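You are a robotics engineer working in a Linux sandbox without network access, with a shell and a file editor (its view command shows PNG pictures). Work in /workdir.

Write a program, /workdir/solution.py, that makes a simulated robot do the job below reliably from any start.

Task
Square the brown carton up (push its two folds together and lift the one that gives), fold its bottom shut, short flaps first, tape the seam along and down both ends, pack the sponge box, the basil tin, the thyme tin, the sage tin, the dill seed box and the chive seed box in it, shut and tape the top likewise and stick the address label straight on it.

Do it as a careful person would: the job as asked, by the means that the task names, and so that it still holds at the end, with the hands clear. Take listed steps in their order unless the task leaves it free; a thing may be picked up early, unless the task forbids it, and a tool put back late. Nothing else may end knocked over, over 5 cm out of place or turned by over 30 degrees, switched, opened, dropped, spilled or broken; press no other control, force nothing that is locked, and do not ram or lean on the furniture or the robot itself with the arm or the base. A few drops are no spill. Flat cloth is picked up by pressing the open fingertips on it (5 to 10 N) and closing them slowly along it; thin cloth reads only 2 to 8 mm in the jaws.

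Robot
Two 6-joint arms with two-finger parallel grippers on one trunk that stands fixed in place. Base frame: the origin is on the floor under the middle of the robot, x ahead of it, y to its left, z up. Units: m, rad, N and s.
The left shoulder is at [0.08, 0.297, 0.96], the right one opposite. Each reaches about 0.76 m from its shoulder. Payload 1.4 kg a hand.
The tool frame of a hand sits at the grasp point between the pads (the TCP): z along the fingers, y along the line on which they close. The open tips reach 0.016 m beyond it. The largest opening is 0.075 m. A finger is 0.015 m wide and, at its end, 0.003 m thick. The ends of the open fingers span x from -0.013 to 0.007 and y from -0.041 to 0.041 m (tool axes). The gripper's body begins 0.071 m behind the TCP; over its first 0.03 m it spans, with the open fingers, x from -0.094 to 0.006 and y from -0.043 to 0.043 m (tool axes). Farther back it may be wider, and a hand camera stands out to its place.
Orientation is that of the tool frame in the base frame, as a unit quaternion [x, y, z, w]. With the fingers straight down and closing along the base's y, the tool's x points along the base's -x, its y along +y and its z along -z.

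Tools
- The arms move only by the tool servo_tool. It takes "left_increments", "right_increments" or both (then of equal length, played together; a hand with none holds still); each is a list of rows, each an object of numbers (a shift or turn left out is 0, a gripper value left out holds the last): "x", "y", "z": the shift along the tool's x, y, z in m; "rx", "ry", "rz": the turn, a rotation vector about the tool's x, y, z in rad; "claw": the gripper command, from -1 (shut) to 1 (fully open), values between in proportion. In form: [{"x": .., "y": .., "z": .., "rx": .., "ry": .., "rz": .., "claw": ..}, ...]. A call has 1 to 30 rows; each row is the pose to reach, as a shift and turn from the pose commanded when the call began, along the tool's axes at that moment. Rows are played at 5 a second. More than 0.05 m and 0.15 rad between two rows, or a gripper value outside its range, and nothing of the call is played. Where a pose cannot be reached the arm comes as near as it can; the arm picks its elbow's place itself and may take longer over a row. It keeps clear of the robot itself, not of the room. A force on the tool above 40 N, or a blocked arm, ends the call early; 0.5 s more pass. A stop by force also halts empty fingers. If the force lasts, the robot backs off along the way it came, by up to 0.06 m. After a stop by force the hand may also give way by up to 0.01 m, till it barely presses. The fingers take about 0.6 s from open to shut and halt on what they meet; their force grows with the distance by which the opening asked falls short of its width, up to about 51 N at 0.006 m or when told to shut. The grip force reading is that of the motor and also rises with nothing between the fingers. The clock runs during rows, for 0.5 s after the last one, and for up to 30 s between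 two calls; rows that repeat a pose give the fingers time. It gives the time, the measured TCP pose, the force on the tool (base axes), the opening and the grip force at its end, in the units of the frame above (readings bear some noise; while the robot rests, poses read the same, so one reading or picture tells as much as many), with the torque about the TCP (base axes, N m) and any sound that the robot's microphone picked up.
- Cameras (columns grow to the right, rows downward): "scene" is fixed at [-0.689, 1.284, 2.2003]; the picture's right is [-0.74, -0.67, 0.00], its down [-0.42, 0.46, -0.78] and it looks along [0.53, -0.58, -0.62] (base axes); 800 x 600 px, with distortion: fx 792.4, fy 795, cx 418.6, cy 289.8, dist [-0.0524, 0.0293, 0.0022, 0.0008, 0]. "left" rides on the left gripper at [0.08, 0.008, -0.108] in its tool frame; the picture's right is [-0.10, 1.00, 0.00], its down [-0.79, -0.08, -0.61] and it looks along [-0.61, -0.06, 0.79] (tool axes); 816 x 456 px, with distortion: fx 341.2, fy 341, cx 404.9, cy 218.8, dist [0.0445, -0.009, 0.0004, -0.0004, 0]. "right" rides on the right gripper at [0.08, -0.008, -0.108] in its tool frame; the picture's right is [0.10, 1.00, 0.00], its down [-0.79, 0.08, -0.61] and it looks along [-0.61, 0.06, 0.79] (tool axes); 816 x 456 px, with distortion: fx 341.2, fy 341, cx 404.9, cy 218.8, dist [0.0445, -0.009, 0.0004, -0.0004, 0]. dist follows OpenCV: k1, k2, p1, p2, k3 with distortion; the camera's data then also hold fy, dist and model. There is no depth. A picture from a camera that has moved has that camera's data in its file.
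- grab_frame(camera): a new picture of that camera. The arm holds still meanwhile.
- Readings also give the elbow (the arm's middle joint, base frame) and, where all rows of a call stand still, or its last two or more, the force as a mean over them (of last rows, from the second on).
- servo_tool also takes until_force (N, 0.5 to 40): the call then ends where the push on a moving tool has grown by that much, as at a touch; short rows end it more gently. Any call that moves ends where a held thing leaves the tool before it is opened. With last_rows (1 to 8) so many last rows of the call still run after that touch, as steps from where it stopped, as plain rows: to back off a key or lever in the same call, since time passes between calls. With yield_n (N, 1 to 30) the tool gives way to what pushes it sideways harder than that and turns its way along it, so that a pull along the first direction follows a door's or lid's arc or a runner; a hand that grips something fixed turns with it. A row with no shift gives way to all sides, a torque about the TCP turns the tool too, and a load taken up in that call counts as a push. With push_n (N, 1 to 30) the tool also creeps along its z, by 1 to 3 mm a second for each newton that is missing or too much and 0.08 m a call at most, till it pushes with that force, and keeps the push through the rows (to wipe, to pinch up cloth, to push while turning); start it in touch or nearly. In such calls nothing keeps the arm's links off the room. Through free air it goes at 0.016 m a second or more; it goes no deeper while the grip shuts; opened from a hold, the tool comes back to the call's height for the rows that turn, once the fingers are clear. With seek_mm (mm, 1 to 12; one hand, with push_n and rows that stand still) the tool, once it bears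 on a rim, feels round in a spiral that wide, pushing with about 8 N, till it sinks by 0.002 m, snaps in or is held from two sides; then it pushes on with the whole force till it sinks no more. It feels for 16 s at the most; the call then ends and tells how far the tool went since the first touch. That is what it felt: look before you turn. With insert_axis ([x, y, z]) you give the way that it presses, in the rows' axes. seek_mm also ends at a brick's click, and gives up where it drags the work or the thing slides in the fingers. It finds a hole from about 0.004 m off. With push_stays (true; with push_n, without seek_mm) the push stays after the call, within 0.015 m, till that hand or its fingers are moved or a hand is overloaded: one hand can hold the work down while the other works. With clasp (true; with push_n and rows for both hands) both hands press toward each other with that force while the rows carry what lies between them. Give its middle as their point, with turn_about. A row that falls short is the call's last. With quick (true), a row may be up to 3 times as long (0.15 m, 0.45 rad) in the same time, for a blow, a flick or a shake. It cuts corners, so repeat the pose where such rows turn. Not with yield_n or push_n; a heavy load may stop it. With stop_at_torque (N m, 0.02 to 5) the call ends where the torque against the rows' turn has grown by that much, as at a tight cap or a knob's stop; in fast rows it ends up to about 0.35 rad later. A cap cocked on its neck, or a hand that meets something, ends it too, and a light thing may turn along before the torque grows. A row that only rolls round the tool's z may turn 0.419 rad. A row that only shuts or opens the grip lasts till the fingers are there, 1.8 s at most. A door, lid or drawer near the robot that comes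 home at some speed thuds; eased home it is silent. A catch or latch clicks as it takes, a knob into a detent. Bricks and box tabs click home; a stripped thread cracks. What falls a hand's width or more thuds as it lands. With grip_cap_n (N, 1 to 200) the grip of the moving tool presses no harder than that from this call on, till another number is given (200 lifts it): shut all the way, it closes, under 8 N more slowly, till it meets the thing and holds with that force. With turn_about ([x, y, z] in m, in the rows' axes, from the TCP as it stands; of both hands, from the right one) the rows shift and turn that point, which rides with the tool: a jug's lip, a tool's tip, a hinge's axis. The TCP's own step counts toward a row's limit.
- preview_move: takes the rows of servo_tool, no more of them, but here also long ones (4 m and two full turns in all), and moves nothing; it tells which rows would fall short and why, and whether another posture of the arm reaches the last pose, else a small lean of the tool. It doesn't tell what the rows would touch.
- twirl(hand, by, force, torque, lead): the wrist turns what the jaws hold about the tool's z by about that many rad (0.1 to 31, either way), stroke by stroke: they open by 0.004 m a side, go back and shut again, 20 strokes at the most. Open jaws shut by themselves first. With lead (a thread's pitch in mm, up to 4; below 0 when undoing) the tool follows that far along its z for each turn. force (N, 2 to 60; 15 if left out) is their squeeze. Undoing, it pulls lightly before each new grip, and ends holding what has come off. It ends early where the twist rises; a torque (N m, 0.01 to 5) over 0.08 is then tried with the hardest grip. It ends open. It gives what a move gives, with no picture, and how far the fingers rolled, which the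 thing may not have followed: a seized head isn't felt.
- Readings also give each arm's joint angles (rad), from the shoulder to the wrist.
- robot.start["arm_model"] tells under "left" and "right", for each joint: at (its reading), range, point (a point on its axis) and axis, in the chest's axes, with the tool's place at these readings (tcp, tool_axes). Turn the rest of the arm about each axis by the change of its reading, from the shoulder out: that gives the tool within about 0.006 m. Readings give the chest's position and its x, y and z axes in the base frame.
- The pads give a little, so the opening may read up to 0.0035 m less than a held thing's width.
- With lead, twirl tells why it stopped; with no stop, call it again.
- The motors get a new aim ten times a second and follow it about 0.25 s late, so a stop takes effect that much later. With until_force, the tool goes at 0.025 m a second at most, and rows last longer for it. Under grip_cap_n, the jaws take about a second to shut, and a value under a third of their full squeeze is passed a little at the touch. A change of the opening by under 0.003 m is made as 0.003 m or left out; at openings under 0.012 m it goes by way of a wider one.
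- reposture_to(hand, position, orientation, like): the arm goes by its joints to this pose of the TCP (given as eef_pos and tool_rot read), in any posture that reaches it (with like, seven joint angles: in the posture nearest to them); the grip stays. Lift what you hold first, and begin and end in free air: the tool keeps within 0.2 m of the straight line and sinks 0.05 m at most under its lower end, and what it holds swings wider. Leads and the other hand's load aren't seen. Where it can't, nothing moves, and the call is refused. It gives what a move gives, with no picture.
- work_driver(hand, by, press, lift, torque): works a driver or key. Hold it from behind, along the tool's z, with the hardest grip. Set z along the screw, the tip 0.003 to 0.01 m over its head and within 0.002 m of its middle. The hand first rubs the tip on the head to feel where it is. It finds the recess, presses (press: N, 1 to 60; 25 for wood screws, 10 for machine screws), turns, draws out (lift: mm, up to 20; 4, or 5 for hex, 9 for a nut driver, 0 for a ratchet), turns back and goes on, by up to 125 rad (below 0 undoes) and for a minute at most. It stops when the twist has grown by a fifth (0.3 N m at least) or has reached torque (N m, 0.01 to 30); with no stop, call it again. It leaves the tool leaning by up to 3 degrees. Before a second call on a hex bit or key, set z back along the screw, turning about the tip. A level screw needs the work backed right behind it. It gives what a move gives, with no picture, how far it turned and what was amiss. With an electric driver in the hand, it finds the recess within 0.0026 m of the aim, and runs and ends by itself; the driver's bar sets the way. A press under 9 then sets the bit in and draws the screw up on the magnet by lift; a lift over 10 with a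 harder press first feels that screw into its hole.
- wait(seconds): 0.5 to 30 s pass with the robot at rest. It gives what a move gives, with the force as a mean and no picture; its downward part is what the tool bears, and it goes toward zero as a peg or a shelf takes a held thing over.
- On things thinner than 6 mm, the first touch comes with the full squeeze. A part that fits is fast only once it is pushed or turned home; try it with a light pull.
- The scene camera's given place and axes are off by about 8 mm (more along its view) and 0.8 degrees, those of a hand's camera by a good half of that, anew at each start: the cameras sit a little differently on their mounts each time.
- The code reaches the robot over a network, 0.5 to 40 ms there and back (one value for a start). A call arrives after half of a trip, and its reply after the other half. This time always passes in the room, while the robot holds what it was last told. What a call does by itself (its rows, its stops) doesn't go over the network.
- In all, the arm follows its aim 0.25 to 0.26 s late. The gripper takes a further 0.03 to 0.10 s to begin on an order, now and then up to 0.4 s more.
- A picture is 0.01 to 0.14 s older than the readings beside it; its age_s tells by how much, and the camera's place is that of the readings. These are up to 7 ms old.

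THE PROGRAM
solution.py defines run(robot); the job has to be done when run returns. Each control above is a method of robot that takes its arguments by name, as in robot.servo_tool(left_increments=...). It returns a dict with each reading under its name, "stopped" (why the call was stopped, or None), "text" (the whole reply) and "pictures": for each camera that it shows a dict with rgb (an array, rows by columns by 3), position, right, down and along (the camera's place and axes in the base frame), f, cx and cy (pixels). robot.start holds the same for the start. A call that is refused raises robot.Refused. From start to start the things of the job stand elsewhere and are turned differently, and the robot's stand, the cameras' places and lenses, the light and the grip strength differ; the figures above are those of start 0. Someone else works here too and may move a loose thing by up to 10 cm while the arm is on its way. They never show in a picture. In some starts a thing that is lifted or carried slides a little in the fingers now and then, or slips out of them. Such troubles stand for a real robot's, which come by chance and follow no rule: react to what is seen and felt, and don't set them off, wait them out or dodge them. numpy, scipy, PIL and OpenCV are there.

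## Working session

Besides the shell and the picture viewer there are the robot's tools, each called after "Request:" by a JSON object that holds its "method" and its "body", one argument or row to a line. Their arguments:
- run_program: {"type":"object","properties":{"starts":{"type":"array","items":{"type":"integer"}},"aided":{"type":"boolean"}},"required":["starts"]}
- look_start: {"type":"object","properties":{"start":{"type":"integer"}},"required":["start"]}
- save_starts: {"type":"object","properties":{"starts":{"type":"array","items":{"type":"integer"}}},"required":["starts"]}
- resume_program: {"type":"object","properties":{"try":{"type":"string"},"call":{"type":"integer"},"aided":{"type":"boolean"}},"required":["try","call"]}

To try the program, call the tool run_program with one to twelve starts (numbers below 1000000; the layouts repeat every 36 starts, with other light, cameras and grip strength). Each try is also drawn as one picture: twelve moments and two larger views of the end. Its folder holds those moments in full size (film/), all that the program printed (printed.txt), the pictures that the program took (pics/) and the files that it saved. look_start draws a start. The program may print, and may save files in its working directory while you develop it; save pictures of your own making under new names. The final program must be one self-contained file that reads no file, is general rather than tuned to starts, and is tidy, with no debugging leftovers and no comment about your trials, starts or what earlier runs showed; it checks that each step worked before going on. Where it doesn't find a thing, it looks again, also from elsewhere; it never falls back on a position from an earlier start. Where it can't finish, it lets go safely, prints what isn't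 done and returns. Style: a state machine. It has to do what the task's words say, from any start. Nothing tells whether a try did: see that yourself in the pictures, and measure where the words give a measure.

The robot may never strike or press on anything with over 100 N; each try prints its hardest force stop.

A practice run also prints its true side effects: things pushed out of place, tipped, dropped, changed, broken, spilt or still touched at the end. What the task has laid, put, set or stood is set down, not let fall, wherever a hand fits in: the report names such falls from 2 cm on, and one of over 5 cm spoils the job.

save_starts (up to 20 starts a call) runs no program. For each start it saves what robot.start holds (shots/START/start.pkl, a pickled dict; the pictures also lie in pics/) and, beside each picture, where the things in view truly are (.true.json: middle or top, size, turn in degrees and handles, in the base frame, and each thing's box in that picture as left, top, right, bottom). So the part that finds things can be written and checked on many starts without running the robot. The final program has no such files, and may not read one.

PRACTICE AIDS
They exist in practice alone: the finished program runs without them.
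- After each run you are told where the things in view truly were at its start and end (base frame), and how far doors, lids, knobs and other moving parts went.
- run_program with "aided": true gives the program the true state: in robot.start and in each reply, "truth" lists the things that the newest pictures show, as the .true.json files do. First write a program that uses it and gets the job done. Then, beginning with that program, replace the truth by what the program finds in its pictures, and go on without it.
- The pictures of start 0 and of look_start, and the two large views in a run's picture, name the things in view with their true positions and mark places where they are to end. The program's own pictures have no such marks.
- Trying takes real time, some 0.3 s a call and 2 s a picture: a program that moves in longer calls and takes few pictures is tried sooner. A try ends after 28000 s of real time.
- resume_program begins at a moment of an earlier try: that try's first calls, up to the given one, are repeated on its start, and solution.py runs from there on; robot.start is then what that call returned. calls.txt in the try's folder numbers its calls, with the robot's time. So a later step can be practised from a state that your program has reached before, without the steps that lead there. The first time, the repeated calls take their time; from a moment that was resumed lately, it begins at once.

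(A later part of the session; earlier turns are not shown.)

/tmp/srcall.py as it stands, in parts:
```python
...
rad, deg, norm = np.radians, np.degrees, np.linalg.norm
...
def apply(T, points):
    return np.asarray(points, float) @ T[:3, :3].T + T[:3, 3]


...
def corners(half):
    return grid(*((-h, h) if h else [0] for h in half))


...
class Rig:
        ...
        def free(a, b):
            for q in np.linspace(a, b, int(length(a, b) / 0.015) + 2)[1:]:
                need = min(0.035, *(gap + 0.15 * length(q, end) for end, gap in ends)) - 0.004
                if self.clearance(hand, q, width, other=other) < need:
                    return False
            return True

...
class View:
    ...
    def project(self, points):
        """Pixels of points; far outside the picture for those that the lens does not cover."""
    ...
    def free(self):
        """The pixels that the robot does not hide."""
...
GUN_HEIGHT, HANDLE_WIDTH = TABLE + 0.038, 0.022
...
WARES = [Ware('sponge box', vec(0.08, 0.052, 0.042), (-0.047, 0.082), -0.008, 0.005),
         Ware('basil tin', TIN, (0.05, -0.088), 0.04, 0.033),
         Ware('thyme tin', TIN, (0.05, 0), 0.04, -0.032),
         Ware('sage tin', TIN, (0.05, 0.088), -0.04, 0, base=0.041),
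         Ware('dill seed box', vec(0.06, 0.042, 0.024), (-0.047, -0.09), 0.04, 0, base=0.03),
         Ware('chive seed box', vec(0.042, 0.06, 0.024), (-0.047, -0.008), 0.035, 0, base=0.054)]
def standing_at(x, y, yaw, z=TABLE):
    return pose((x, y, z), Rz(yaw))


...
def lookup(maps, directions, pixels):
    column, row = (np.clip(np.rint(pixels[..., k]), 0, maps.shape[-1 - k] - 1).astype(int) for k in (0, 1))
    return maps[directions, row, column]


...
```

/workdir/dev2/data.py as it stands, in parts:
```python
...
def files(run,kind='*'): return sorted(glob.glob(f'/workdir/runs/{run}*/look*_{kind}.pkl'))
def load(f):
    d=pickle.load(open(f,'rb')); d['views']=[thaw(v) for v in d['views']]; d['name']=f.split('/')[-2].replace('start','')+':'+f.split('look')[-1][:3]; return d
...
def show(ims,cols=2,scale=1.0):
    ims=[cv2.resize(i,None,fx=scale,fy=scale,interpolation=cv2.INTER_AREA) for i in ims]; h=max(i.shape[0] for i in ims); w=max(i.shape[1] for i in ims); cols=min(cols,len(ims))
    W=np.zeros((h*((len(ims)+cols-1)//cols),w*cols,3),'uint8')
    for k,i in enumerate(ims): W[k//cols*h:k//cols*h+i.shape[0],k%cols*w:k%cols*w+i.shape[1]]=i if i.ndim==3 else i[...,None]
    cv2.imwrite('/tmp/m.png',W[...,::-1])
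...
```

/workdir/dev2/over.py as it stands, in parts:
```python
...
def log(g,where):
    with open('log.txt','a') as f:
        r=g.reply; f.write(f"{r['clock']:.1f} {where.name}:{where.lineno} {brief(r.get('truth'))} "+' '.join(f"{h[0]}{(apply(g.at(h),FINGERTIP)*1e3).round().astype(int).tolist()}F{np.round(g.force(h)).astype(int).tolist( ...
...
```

View /tmp/m1.png

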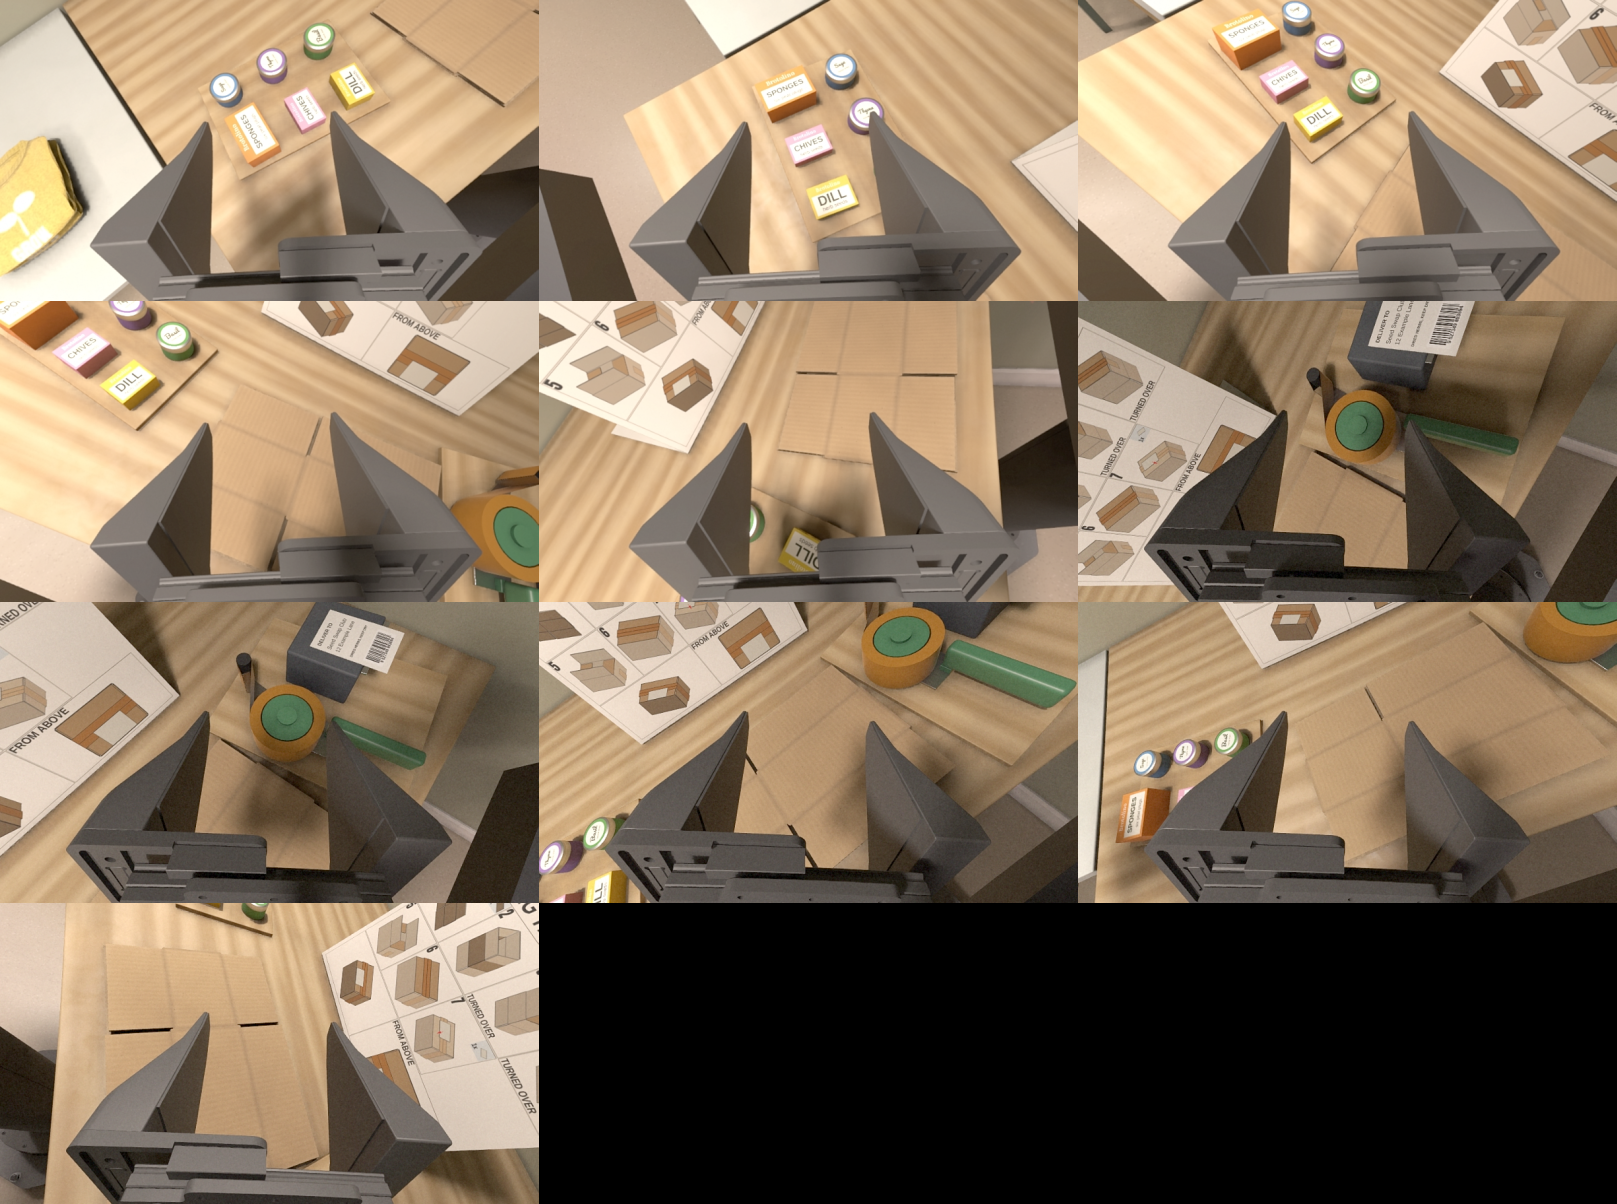

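View /tmp/m.png

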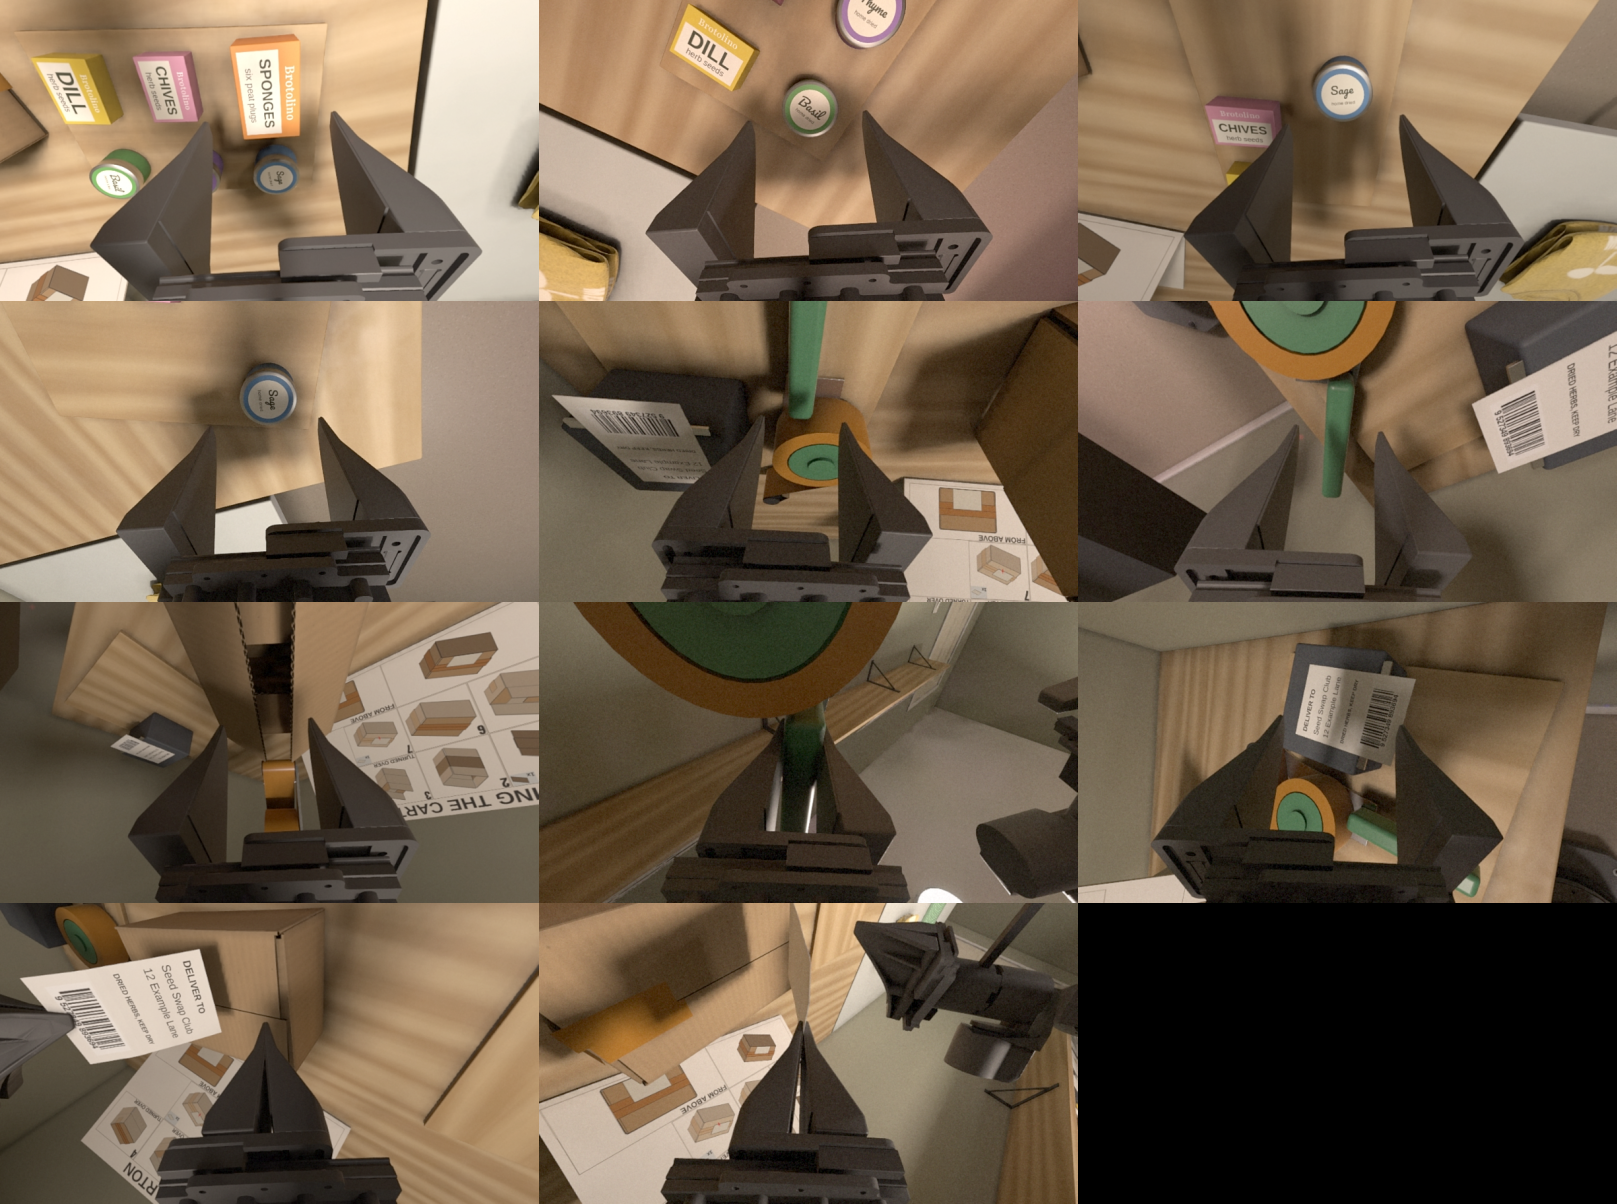

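```bash
cd /workdir; cat >> dev2/data.py <<'E'
def ware_truth(d,w):
    t=d['truth'].get(w.name); return t and standing_at(*t['centre'][:2],rad(t['yaw']+90*(w.name[0]=='c')),t['centre'][2])
def surveys():
    seen={}
    for r in ('082','084','085','086','088','091'):
        for f in files(r,'survey'): seen[f.split('start')[1].split('/')[0]+('' if r!='091' else 'b')]=f
    return list(seen.values())
E
cat > /tmp/a.py <<'E'
from data import *
def uv(rgb): l=np.log(cv2.blur(rgb,(3,3)).astype('float32')+12); return np.dstack([l[...,0]-l[...,1],l[...,2]-l[...,1]])
im=np.full((700,700,3),255,'uint8'); col=dict(sp=(255,120,0),ba=(0,160,0),th=(130,0,200),sa=(0,80,255),di=(200,200,0),ch=(255,0,160),wood=(120,90,60),grip=(0,0,0),hub=(0,200,200),roll=(160,0,0),white=(170,170,170))
def dot(p,c): cv2.circle(im,(int(250+p[0]*300),int(180-p[1]*300)),2,col[c],-1)
rng=np.random.default_rng(0)
for f in surveys():
    d=load(f)
    for v in d['views'][:10]:
        U=uv(v.rgb); g=np.median(U[350:400,330:480].reshape(-1,2),0); dot(g,'grip'); W=np.median(U[:250].reshape(-1,2),0); dot(W,'wood')
        for w in WARES:
            T=ware_truth(d,w)
            if T is None: continue
            P=v.project(apply(T,corners(w.size/2*(0.8 if w.round else 1))));
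            if P.min()<0 or P[:,0].max()>815 or P[:,1].max()>455 or not lookup(v.free[None],0,P).all(): continue
            m=np.zeros(v.free.shape,'uint8'); cv2.fillConvexPoly(m,cv2.convexHull(P.astype('int32')),1); X_=U[m>0]; s=norm(X_-(W if w.name[0] in 'sd' and w.name[1]!='a' else W*0.6),axis=1)
            if w.name[:2] in('sp','di'): s=-X_[:,1]
            dot(np.median(X_[s>np.percentile(s,75)],0),w.name[:2])
        t=d['truth'].get('green tape gun')
        if t:
            G=standing_at(*t['centre'][:2],rad(t['yaw']),GUN_HEIGHT)
            for n,p in (('hub',(0.04,0.03,0.026)),('hub',(-0.09,-0.017,0.015)),('roll',(0.04,0.056,0.024))):
                P=v.project(apply(G,p))
                if lookup(v.free[None],0,P): dot(U[int(P[1]),int(P[0])],n)
for a in np.arange(-1.5,1.6,.5): cv2.line(im,(int(250+a*300),0),(int(250+a*300),700),(220,220,220)); cv2.line(im,(0,int(180-a*300)),(700,int(180-a*300)),(220,220,220))
show([im])
E
dev2/py /tmp/a.py
```

```text
(no output)
```

View /tmp/m.png

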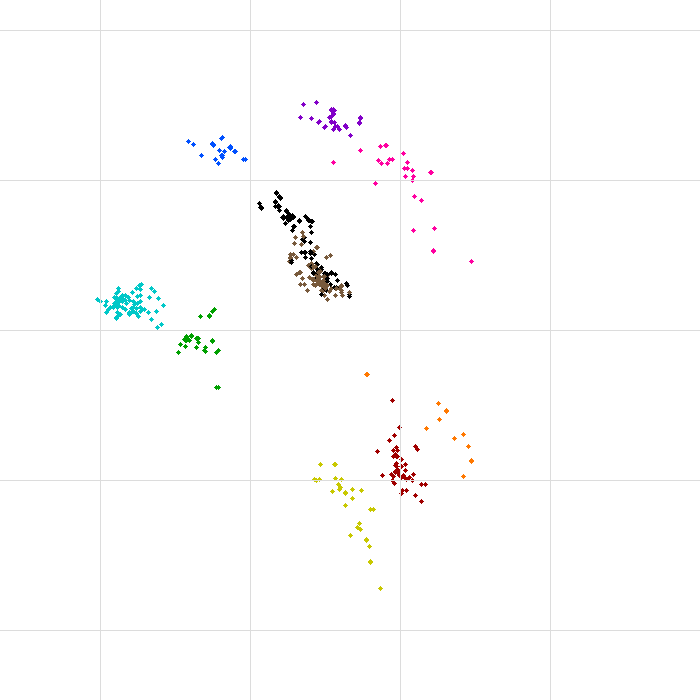

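```bash
cd /workdir; wc -l src/*.py dev2/*.py; ls /tmp/ec | wc -l; ps aux | grep python | head
```

```text
   137 src/a_geometry.py
   141 src/b_arms.py
   254 src/c_rig.py
   202 src/d_sight.py
   145 src/e_things.py
   182 src/e_zmodels.py
    74 src/f_eyes.py
   185 src/g_touches.py
   544 src/h_job.py
    51 dev2/data.py
     4 dev2/ed.py
     5 dev2/lab.py
    12 dev2/lk.py
    17 dev2/odd.py
   167 dev2/over.py
    10 dev2/t1.py
     6 dev2/x1.py
    38 dev2/x10.py
     3 dev2/x2.py
     3 dev2/x3.py
    14 dev2/x4.py
     7 dev2/x5.py
    15 dev2/x6.py
    22 dev2/x7.py
    20 dev2/x8.py
    21 dev2/x9.py
  2279 total
12
agent    13281  0.0  0.0   4320  2664 ?        S    23:52   0:00 grep python
```

```bash
cd /workdir; cat src/a_geometry.py src/d_sight.py
```

```text
"""Square up a carton, tape its bottom, pack it, tape its top and label it."""
import contextlib
import copy
import functools
import itertools
import re
from collections import Counter
from dataclasses import dataclass, field, replace
from enum import Enum

import cv2
import numpy as np
from scipy.linalg import block_diag
from scipy.ndimage import maximum_filter
from scipy.optimize import least_squares
from scipy.spatial import ConvexHull
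from scipy.spatial.distance import cdist
from scipy.spatial.transform import Rotation

# ------------------------------------------------------------------ geometry

rad, deg, norm = np.radians, np.degrees, np.linalg.norm
X, Y, Z = np.eye(3)


def vec(*values):
    return np.array(values, float)


def unit(v):
    return np.asarray(v, float) / norm(v)


def wrap(angle, period=2 * np.pi):
    return (angle + period / 2) % period - period / 2


def rot(v):
    return Rotation.from_rotvec(v).as_matrix()


def rotvec(R):
    return Rotation.from_matrix(R).as_rotvec()


def Rx(a):
    c, s = np.cos(a), np.sin(a)
    return np.array([[1.0, 0, 0], [0, c, -s], [0, s, c]])


def Ry(a):
    c, s = np.cos(a), np.sin(a)
    return np.array([[c, 0, s], [0, 1.0, 0], [-s, 0, c]])


def Rz(a):
    c, s = np.cos(a), np.sin(a)
    return np.array([[c, -s, 0], [s, c, 0], [0, 0, 1.0]])


def axes(z, x):
    """The orientation with this z axis whose x axis is nearest to x."""
    z = unit(z)
    x = unit(np.asarray(x, float) - z * np.dot(z, x))
    return np.column_stack([x, np.cross(z, x), z])


def pose(p=(0, 0, 0), R=np.eye(3)):
    T = np.eye(4)
    T[:3, :3], T[:3, 3] = R, p
    return T


def nudge(x):
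    """The pose given by a shift and a rotation vector."""
    return pose(x[:3], rot(x[3:6]))


def inv(T):
    return pose(-T[:3, :3].T @ T[:3, 3], T[:3, :3].T)


def apply(T, points):
    return np.asarray(points, float) @ T[:3, :3].T + T[:3, 3]


def shifted(T, d):
    return pose(T[:3, 3] + d, T[:3, :3])


def raised(T, height):
    return shifted(T, Z * height)


def yaw_of(T):
    return np.arctan2(T[1, 0], T[0, 0])


def apart(A, B):
    """Distance and angle between two poses."""
    cosine = (np.trace(A[:3, :3].T @ B[:3, :3]) - 1) / 2
    return norm(A[:3, 3] - B[:3, 3]), np.arccos(np.clip(cosine, -1, 1))


def blend(A, B, t):
    turn = rotvec(A[:3, :3].T @ B[:3, :3])
    return pose(A[:3, 3] + (B[:3, 3] - A[:3, 3]) * t, A[:3, :3] @ rot(turn * t))


def grid(*ranges):
    return np.array(list(itertools.product(*ranges)), float)


def corners(half):
    return grid(*((-h, h) if h else [0] for h in half))


def balls(points, radius=0.0):
    """Spheres as rows of x, y, z, radius."""
    points = np.atleast_2d(points)
    return np.c_[points, np.full(len(points), radius)]


def carried(T, spheres):
    return np.c_[apply(T, spheres[:, :3]), spheres[:, 3]]


def between(spheres, others):
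    return (cdist(spheres[:, :3], others[:, :3]) - spheres[:, 3:] - others[:, 3]).min()


def box_distance(points, T, half):
    """Signed distance of points from the box with pose T."""
    d = np.abs((points - T[:3, 3]) @ T[:3, :3]) - half
    return norm(np.maximum(d, 0), axis=1) + np.minimum(d.max(1), 0)


# ------------------------------------------------------------------ pictures and calibration

ERROR_SIZES = np.r_[rad([0.25, 0.4, 0.6, 2.5, 1.5, 1.5]), [0.003] * 3, [0.003, 0.003, 0.004], rad([0.6] * 3)]
WOBBLE = np.r_[[0.0006] * 3, rad([0.12] * 3)]


BINS = 12  # directions of edges that are told apart


def edge_filter(angle):
    y, x = np.mgrid[-7:8, -7:8]
    across, along = x * np.cos(angle) + y * np.sin(angle), y * np.cos(angle) - x * np.sin(angle)
    kernel = across * np.exp(-0.5 * (across ** 2 + (along / 2.6) ** 2))
    return (kernel / (kernel * across).sum()).astype('float32')


def sharp_edges(rgb):
    """For each direction, the pixels on a sharp edge; the wood's grain and shadows are too soft to count."""
    tones = np.log(rgb.astype('float32') + 15) @ np.float32([[0.3, 1, 0.5], [0.5, -1, 0.5], [0.2, 0, -1]])
    tones -= cv2.GaussianBlur(tones, (0, 0), 3)
    angles = np.arange(BINS) * np.pi / BINS
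    slopes = np.array([np.sqrt(cv2.transform(cv2.filter2D(tones, -1, edge_filter(a)) ** 2, np.ones((1, 3)))) for a in angles])
    found = []
    for angle, slope, facing in zip(angles, slopes, slopes > 0.85 * slopes.max(0)):
        grain = cv2.blur(slope, (31, 31))
        for _ in range(3):
            grain = cv2.blur(np.minimum(slope, 2.2 * grain), (31, 31))
        sharpness = slope / (grain + 0.0003)
        beside = [cv2.warpAffine(slope, np.float32([[1, 0, side * np.cos(angle)], [0, 1, side * np.sin(angle)]]), slope.shape[::-1])
                  for side in (-1, 1)]
        lobes = cv2.dilate(slope, (np.abs(edge_filter(angle)) > 0.001).astype('uint8'))
        ridge = facing & (sharpness > 2.2) & (slope >= np.maximum(*beside)) & (slope > 0.4 * lobes)
        labels = cv2.connectedComponents(ridge.astype('uint8'))[1]
        weights = np.bincount(labels[ridge], np.minimum(sharpness[ridge], 6) - 2, labels.max() + 1)
        found.append((weights > 14)[labels])
    return found


class View:
    """A hand camera's picture and the pose that it was taken from."""

    def __init__(self, picture, hand, q, errors, opening, other_arm):
        self.rgb, self.hand, self.q, self.opening, self.other_arm = picture['rgb'], hand, q, opening, other_arm
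        self.lens = np.array([[picture['f'], 0, picture['cx']], [0, picture['fy'], picture['cy']], [0, 0, 1]])
        self.dist = np.array(picture['dist'], float)
        self.place(errors)
        self.maps = {}

    def place(self, errors):
        self.pose = actual(self.hand, self.q, errors) @ camera_mount(self.hand, errors)
        return self.pose

    def slopes(self, pixels):
        return cv2.undistortPoints(np.array(pixels, float).reshape(-1, 1, 2), self.lens, self.dist).reshape(-1, 2)

    def rays(self, pixels):
        slopes = self.slopes(pixels)
        return np.c_[slopes, np.ones(len(slopes))] @ self.pose[:3, :3].T

    def at_height(self, pixels, height):
        rays, eye = self.rays(pixels), self.pose[:3, 3]
        return eye + rays * ((height - eye[2]) / rays[:, 2:])

    def project(self, points):
        """Pixels of points; far outside the picture for those that the lens does not cover."""
        x, y, depth = np.moveaxis((np.asarray(points, float) - self.pose[:3, 3]) @ self.pose[:3, :3], -1, 0)
        x, y = (a / np.maximum(depth, 1e-4) for a in (x, y))
        k1, k2, p1, p2, k3 = self.dist
        r = x * x + y * y
        gain = 1 + r * (k1 + r * (k2 + r * k3))
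        bent = np.stack([x * gain + 2 * p1 * x * y + p2 * (r + 2 * x * x), y * gain + 2 * p2 * x * y + p1 * (r + 2 * y * y)], -1)
        covered = r < 1.3 * norm(self.lens[:2, 2] / self.lens[0, 0]) ** 2
        return np.where(covered[..., None], bent * self.lens.diagonal()[:2] + self.lens[:2, 2], -1e4)

    def free(self):
        """The pixels that the robot does not hide."""
        mask, tool = np.ones(self.rgb.shape[:2], 'uint8'), self.pose @ inv(camera_mount(self.hand))
        rim = np.r_[np.eye(3), -np.eye(3), corners((0.58,) * 3)]
        for part in [carried(tool, part) for part in hand_parts(round(self.opening, 3))[:3]] + self.other_arm:
            local = apply(inv(self.pose), (part[:, None, :3] + (part[:, None, 3:] + 0.002) * rim).reshape(-1, 3))
            local = local[local[:, 2] > 0.01]
            if len(local):
                pixels = local[:, :2] / local[:, 2:] * self.lens.diagonal()[:2] * 1.01 + self.lens[:2, 2]
                cv2.fillConvexPoly(mask, cv2.convexHull(pixels.astype('int32')), 0)
        return cv2.erode(mask, np.ones((7, 7)), borderValue=0) > 0

    def edge_distance(self):
        """For each direction, how far a pixel is from an edge, in quarter pixels."""
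        maps = [cv2.distanceTransform((~(edges & self.free)).astype('uint8'), cv2.DIST_L2, 3) for edges in sharp_edges(self.rgb)]
        return np.minimum(4 * np.array(maps), 255).astype('uint8')

    def evidence(self, width):
        """For each direction, how much nearer than by chance a pixel is to an edge, in hundredths."""
        if width not in self.maps:
            nearness = (100 * np.exp(-0.5 * (np.arange(256) / 4 / width) ** 2)).astype('float32')
            self.maps[width] = np.array([(near - cv2.blur(near, (51, 51))) * self.free for near in nearness[self.edge_distance]], 'int8')
        return self.maps[width]


def find_tracks(views):
    """Marks seen in three or more views, each as rows of view number and the two slopes of its ray."""
    sift = cv2.SIFT_create(nfeatures=2500, contrastThreshold=0.012)
    greys = [cv2.cvtColor(view.rgb, cv2.COLOR_RGB2GRAY) for view in views]
    spots, marks = [], []
    for grey, view in zip(greys, views):
        same = np.array([g for g, other in zip(greys, views) if other.hand == view.hand])
        gripper = (np.percentile(same, 80, axis=0) < 0.55 * np.median(same) + 15).astype('uint8')
        gripper[420:] = 1
        free = cv2.resize(1 - cv2.dilate(gripper, np.ones((11, 11))), None, fx=2, fy=2)
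        even = np.clip(grey * (120 / np.median(grey)), 0, 255).astype('uint8')
        keys, words = sift.detectAndCompute(cv2.resize(even, None, fx=2, fy=2, interpolation=cv2.INTER_CUBIC), free)
        spots.append(view.slopes(np.array([key.pt for key in keys]) / 2 - 0.375))
        marks.append(np.sqrt(words / words.sum(1, keepdims=True)))
    parent = {}

    def root(a):
        while parent.setdefault(a, a) != a:
            a = parent[a]
        return a

    for i, j in itertools.combinations(range(len(views)), 2):
        likeness = marks[i] @ marks[j].T
        rows, best = np.arange(len(likeness)), likeness.argmax(1)
        mutual, top = likeness.argmax(0)[best] == rows, likeness[rows, best]
        likeness[rows, best] = 0
        good = np.flatnonzero(mutual & (1 - top < 0.6 * (1 - likeness.max(1))))
        if len(good) >= 15:
            fits = cv2.findEssentialMat(spots[i][good], spots[j][best[good]], np.eye(3), cv2.RANSAC, 0.999, 0.0024)[1]
            for a in good[fits.ravel() > 0] if fits is not None and fits.sum() >= 12 else ():
                parent[root((i, a))] = root((j, best[a]))
    groups = {}
    for a in list(parent):
        groups.setdefault(root(a), []).append(a)
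    return [np.array([(i, *spots[i][k]) for i, k in group]) for group in groups.values()
            if len({i for i, _ in group}) == len(group) >= 3]


def meeting_point(eyes, rays):
    """Where rays come nearest to each other, and how well that is defined."""
    rays = rays / norm(rays, axis=1, keepdims=True)
    across = np.eye(3) - rays[:, :, None] * rays[:, None, :]
    total = across.sum(0)
    return np.linalg.solve(total + 1e-9 * np.eye(3), np.einsum('nij,nj->i', across, eyes)), np.linalg.eigvalsh(total)[0]


def adjust(views, tracks):
    """Bundle adjustment: both arms' errors, the marks' places and how many marks each view shows."""
    count, arms = len(views), [HANDS.index(view.hand) for view in views]
    errors, wobble = np.zeros((2, 15)), np.zeros((count, 6))

    def cameras():
        return np.array([view.place(errors[arm]) @ nudge(w) for view, arm, w in zip(views, arms, wobble)])

    C, points, seen = cameras(), [], []
    for track in tracks:
        i = track[:, 0].astype(int)
        rays = np.einsum('nij,nj->ni', C[i, :3, :3], np.c_[track[:, 1:], np.ones(len(i))])
        point, spread = meeting_point(C[i, :3, 3], rays)
        if spread > 0.02 and 0.2 < point[0] < 1.2 and 0.6 < point[2] < 1.3 and (((point - C[i, :3, 3]) * rays).sum(1) > 0.1).all():
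            seen.append(np.c_[track, np.full(len(i), len(points))])
            points.append(point)
    if len(points) < 50:
        raise Trouble('too few marks to calibrate on')
    seen, points = np.concatenate(seen), np.array(points)
    i, slopes, j = seen[:, 0].astype(int), seen[:, 1:3], seen[:, 3].astype(int)
    sizes, pixel = np.r_[ERROR_SIZES, ERROR_SIZES, np.tile(WOBBLE, count)], 0.5 / views[0].lens[0, 0]
    for step in range(22):
        C = cameras()
        local = np.einsum('nji,nj->ni', C[i, :3, :3], points[j] - C[i, :3, 3])
        depth = np.maximum(local[:, 2:], 0.05)
        miss = (local[:, :2] / depth - slopes) / pixel
        weight = 1 / (1 + (norm(miss, axis=1) / max(1.2, 60 * 0.7 ** step)) ** 2)
        lens = np.concatenate([np.eye(2) / depth[:, None], (-local[:, :2] / depth ** 2)[:, :, None]], axis=2) / pixel
        by_camera = np.concatenate([-lens, np.cross(lens, local[:, None])], axis=2)
        by_point = lens @ C[i, :3, :3].transpose(0, 2, 1)
        Wc, Wp = (J.transpose(0, 2, 1) * weight[:, None, None] for J in (by_camera, by_point))
        Hp, gp = np.tile(10 * np.eye(3), (len(points), 1, 1)), np.zeros((len(points), 3))
        Hc, gc, joint = np.zeros((count, 6, 6)), np.zeros((count, 6)), np.zeros((len(points), count, 6, 3))
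        np.add.at(Hp, j, Wp @ by_point)
        np.add.at(gp, j, (Wp @ miss[:, :, None])[..., 0])
        np.add.at(Hc, i, Wc @ by_camera)
        np.add.at(gc, i, (Wc @ miss[:, :, None])[..., 0])
        joint[j, i] = Wc @ by_point
        joint, Hp = joint.reshape(len(points), count * 6, 3), np.linalg.inv(Hp)
        H = block_diag(*Hc) - np.tensordot(joint @ Hp, joint, ([0, 2], [0, 2]))
        g = gc.ravel() - np.einsum('pij,pj->i', joint @ Hp, gp)
        M = np.c_[np.zeros((count * 6, 30)), np.eye(count * 6)]
        for k, (view, arm) in enumerate(zip(views, arms)):
            moved = [view.place(errors[arm] + change) for change in np.eye(15) * 1e-5]
            moved = inv(view.place(errors[arm])) @ moved
            M[k * 6:k * 6 + 6, arm * 15:arm * 15 + 15] = np.c_[moved[:, :3, 3], rotvec(moved[:, :3, :3])].T / 1e-5
        change = -np.linalg.solve(M.T @ H @ M + np.diag(sizes ** -2), M.T @ g + np.r_[errors.ravel(), wobble.ravel()] / sizes ** 2)
        errors += change[:30].reshape(2, 15)
        wobble += change[30:].reshape(count, 6)
        points -= np.einsum('pij,pj->pi', Hp, gp + np.einsum('pji,j->pi', joint, M @ change))
    for view, camera in zip(views, cameras()):
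        view.pose = camera
    return errors, points[np.bincount(j, weight > 0.5) >= 3], np.bincount(i, weight > 0.5, count)
```

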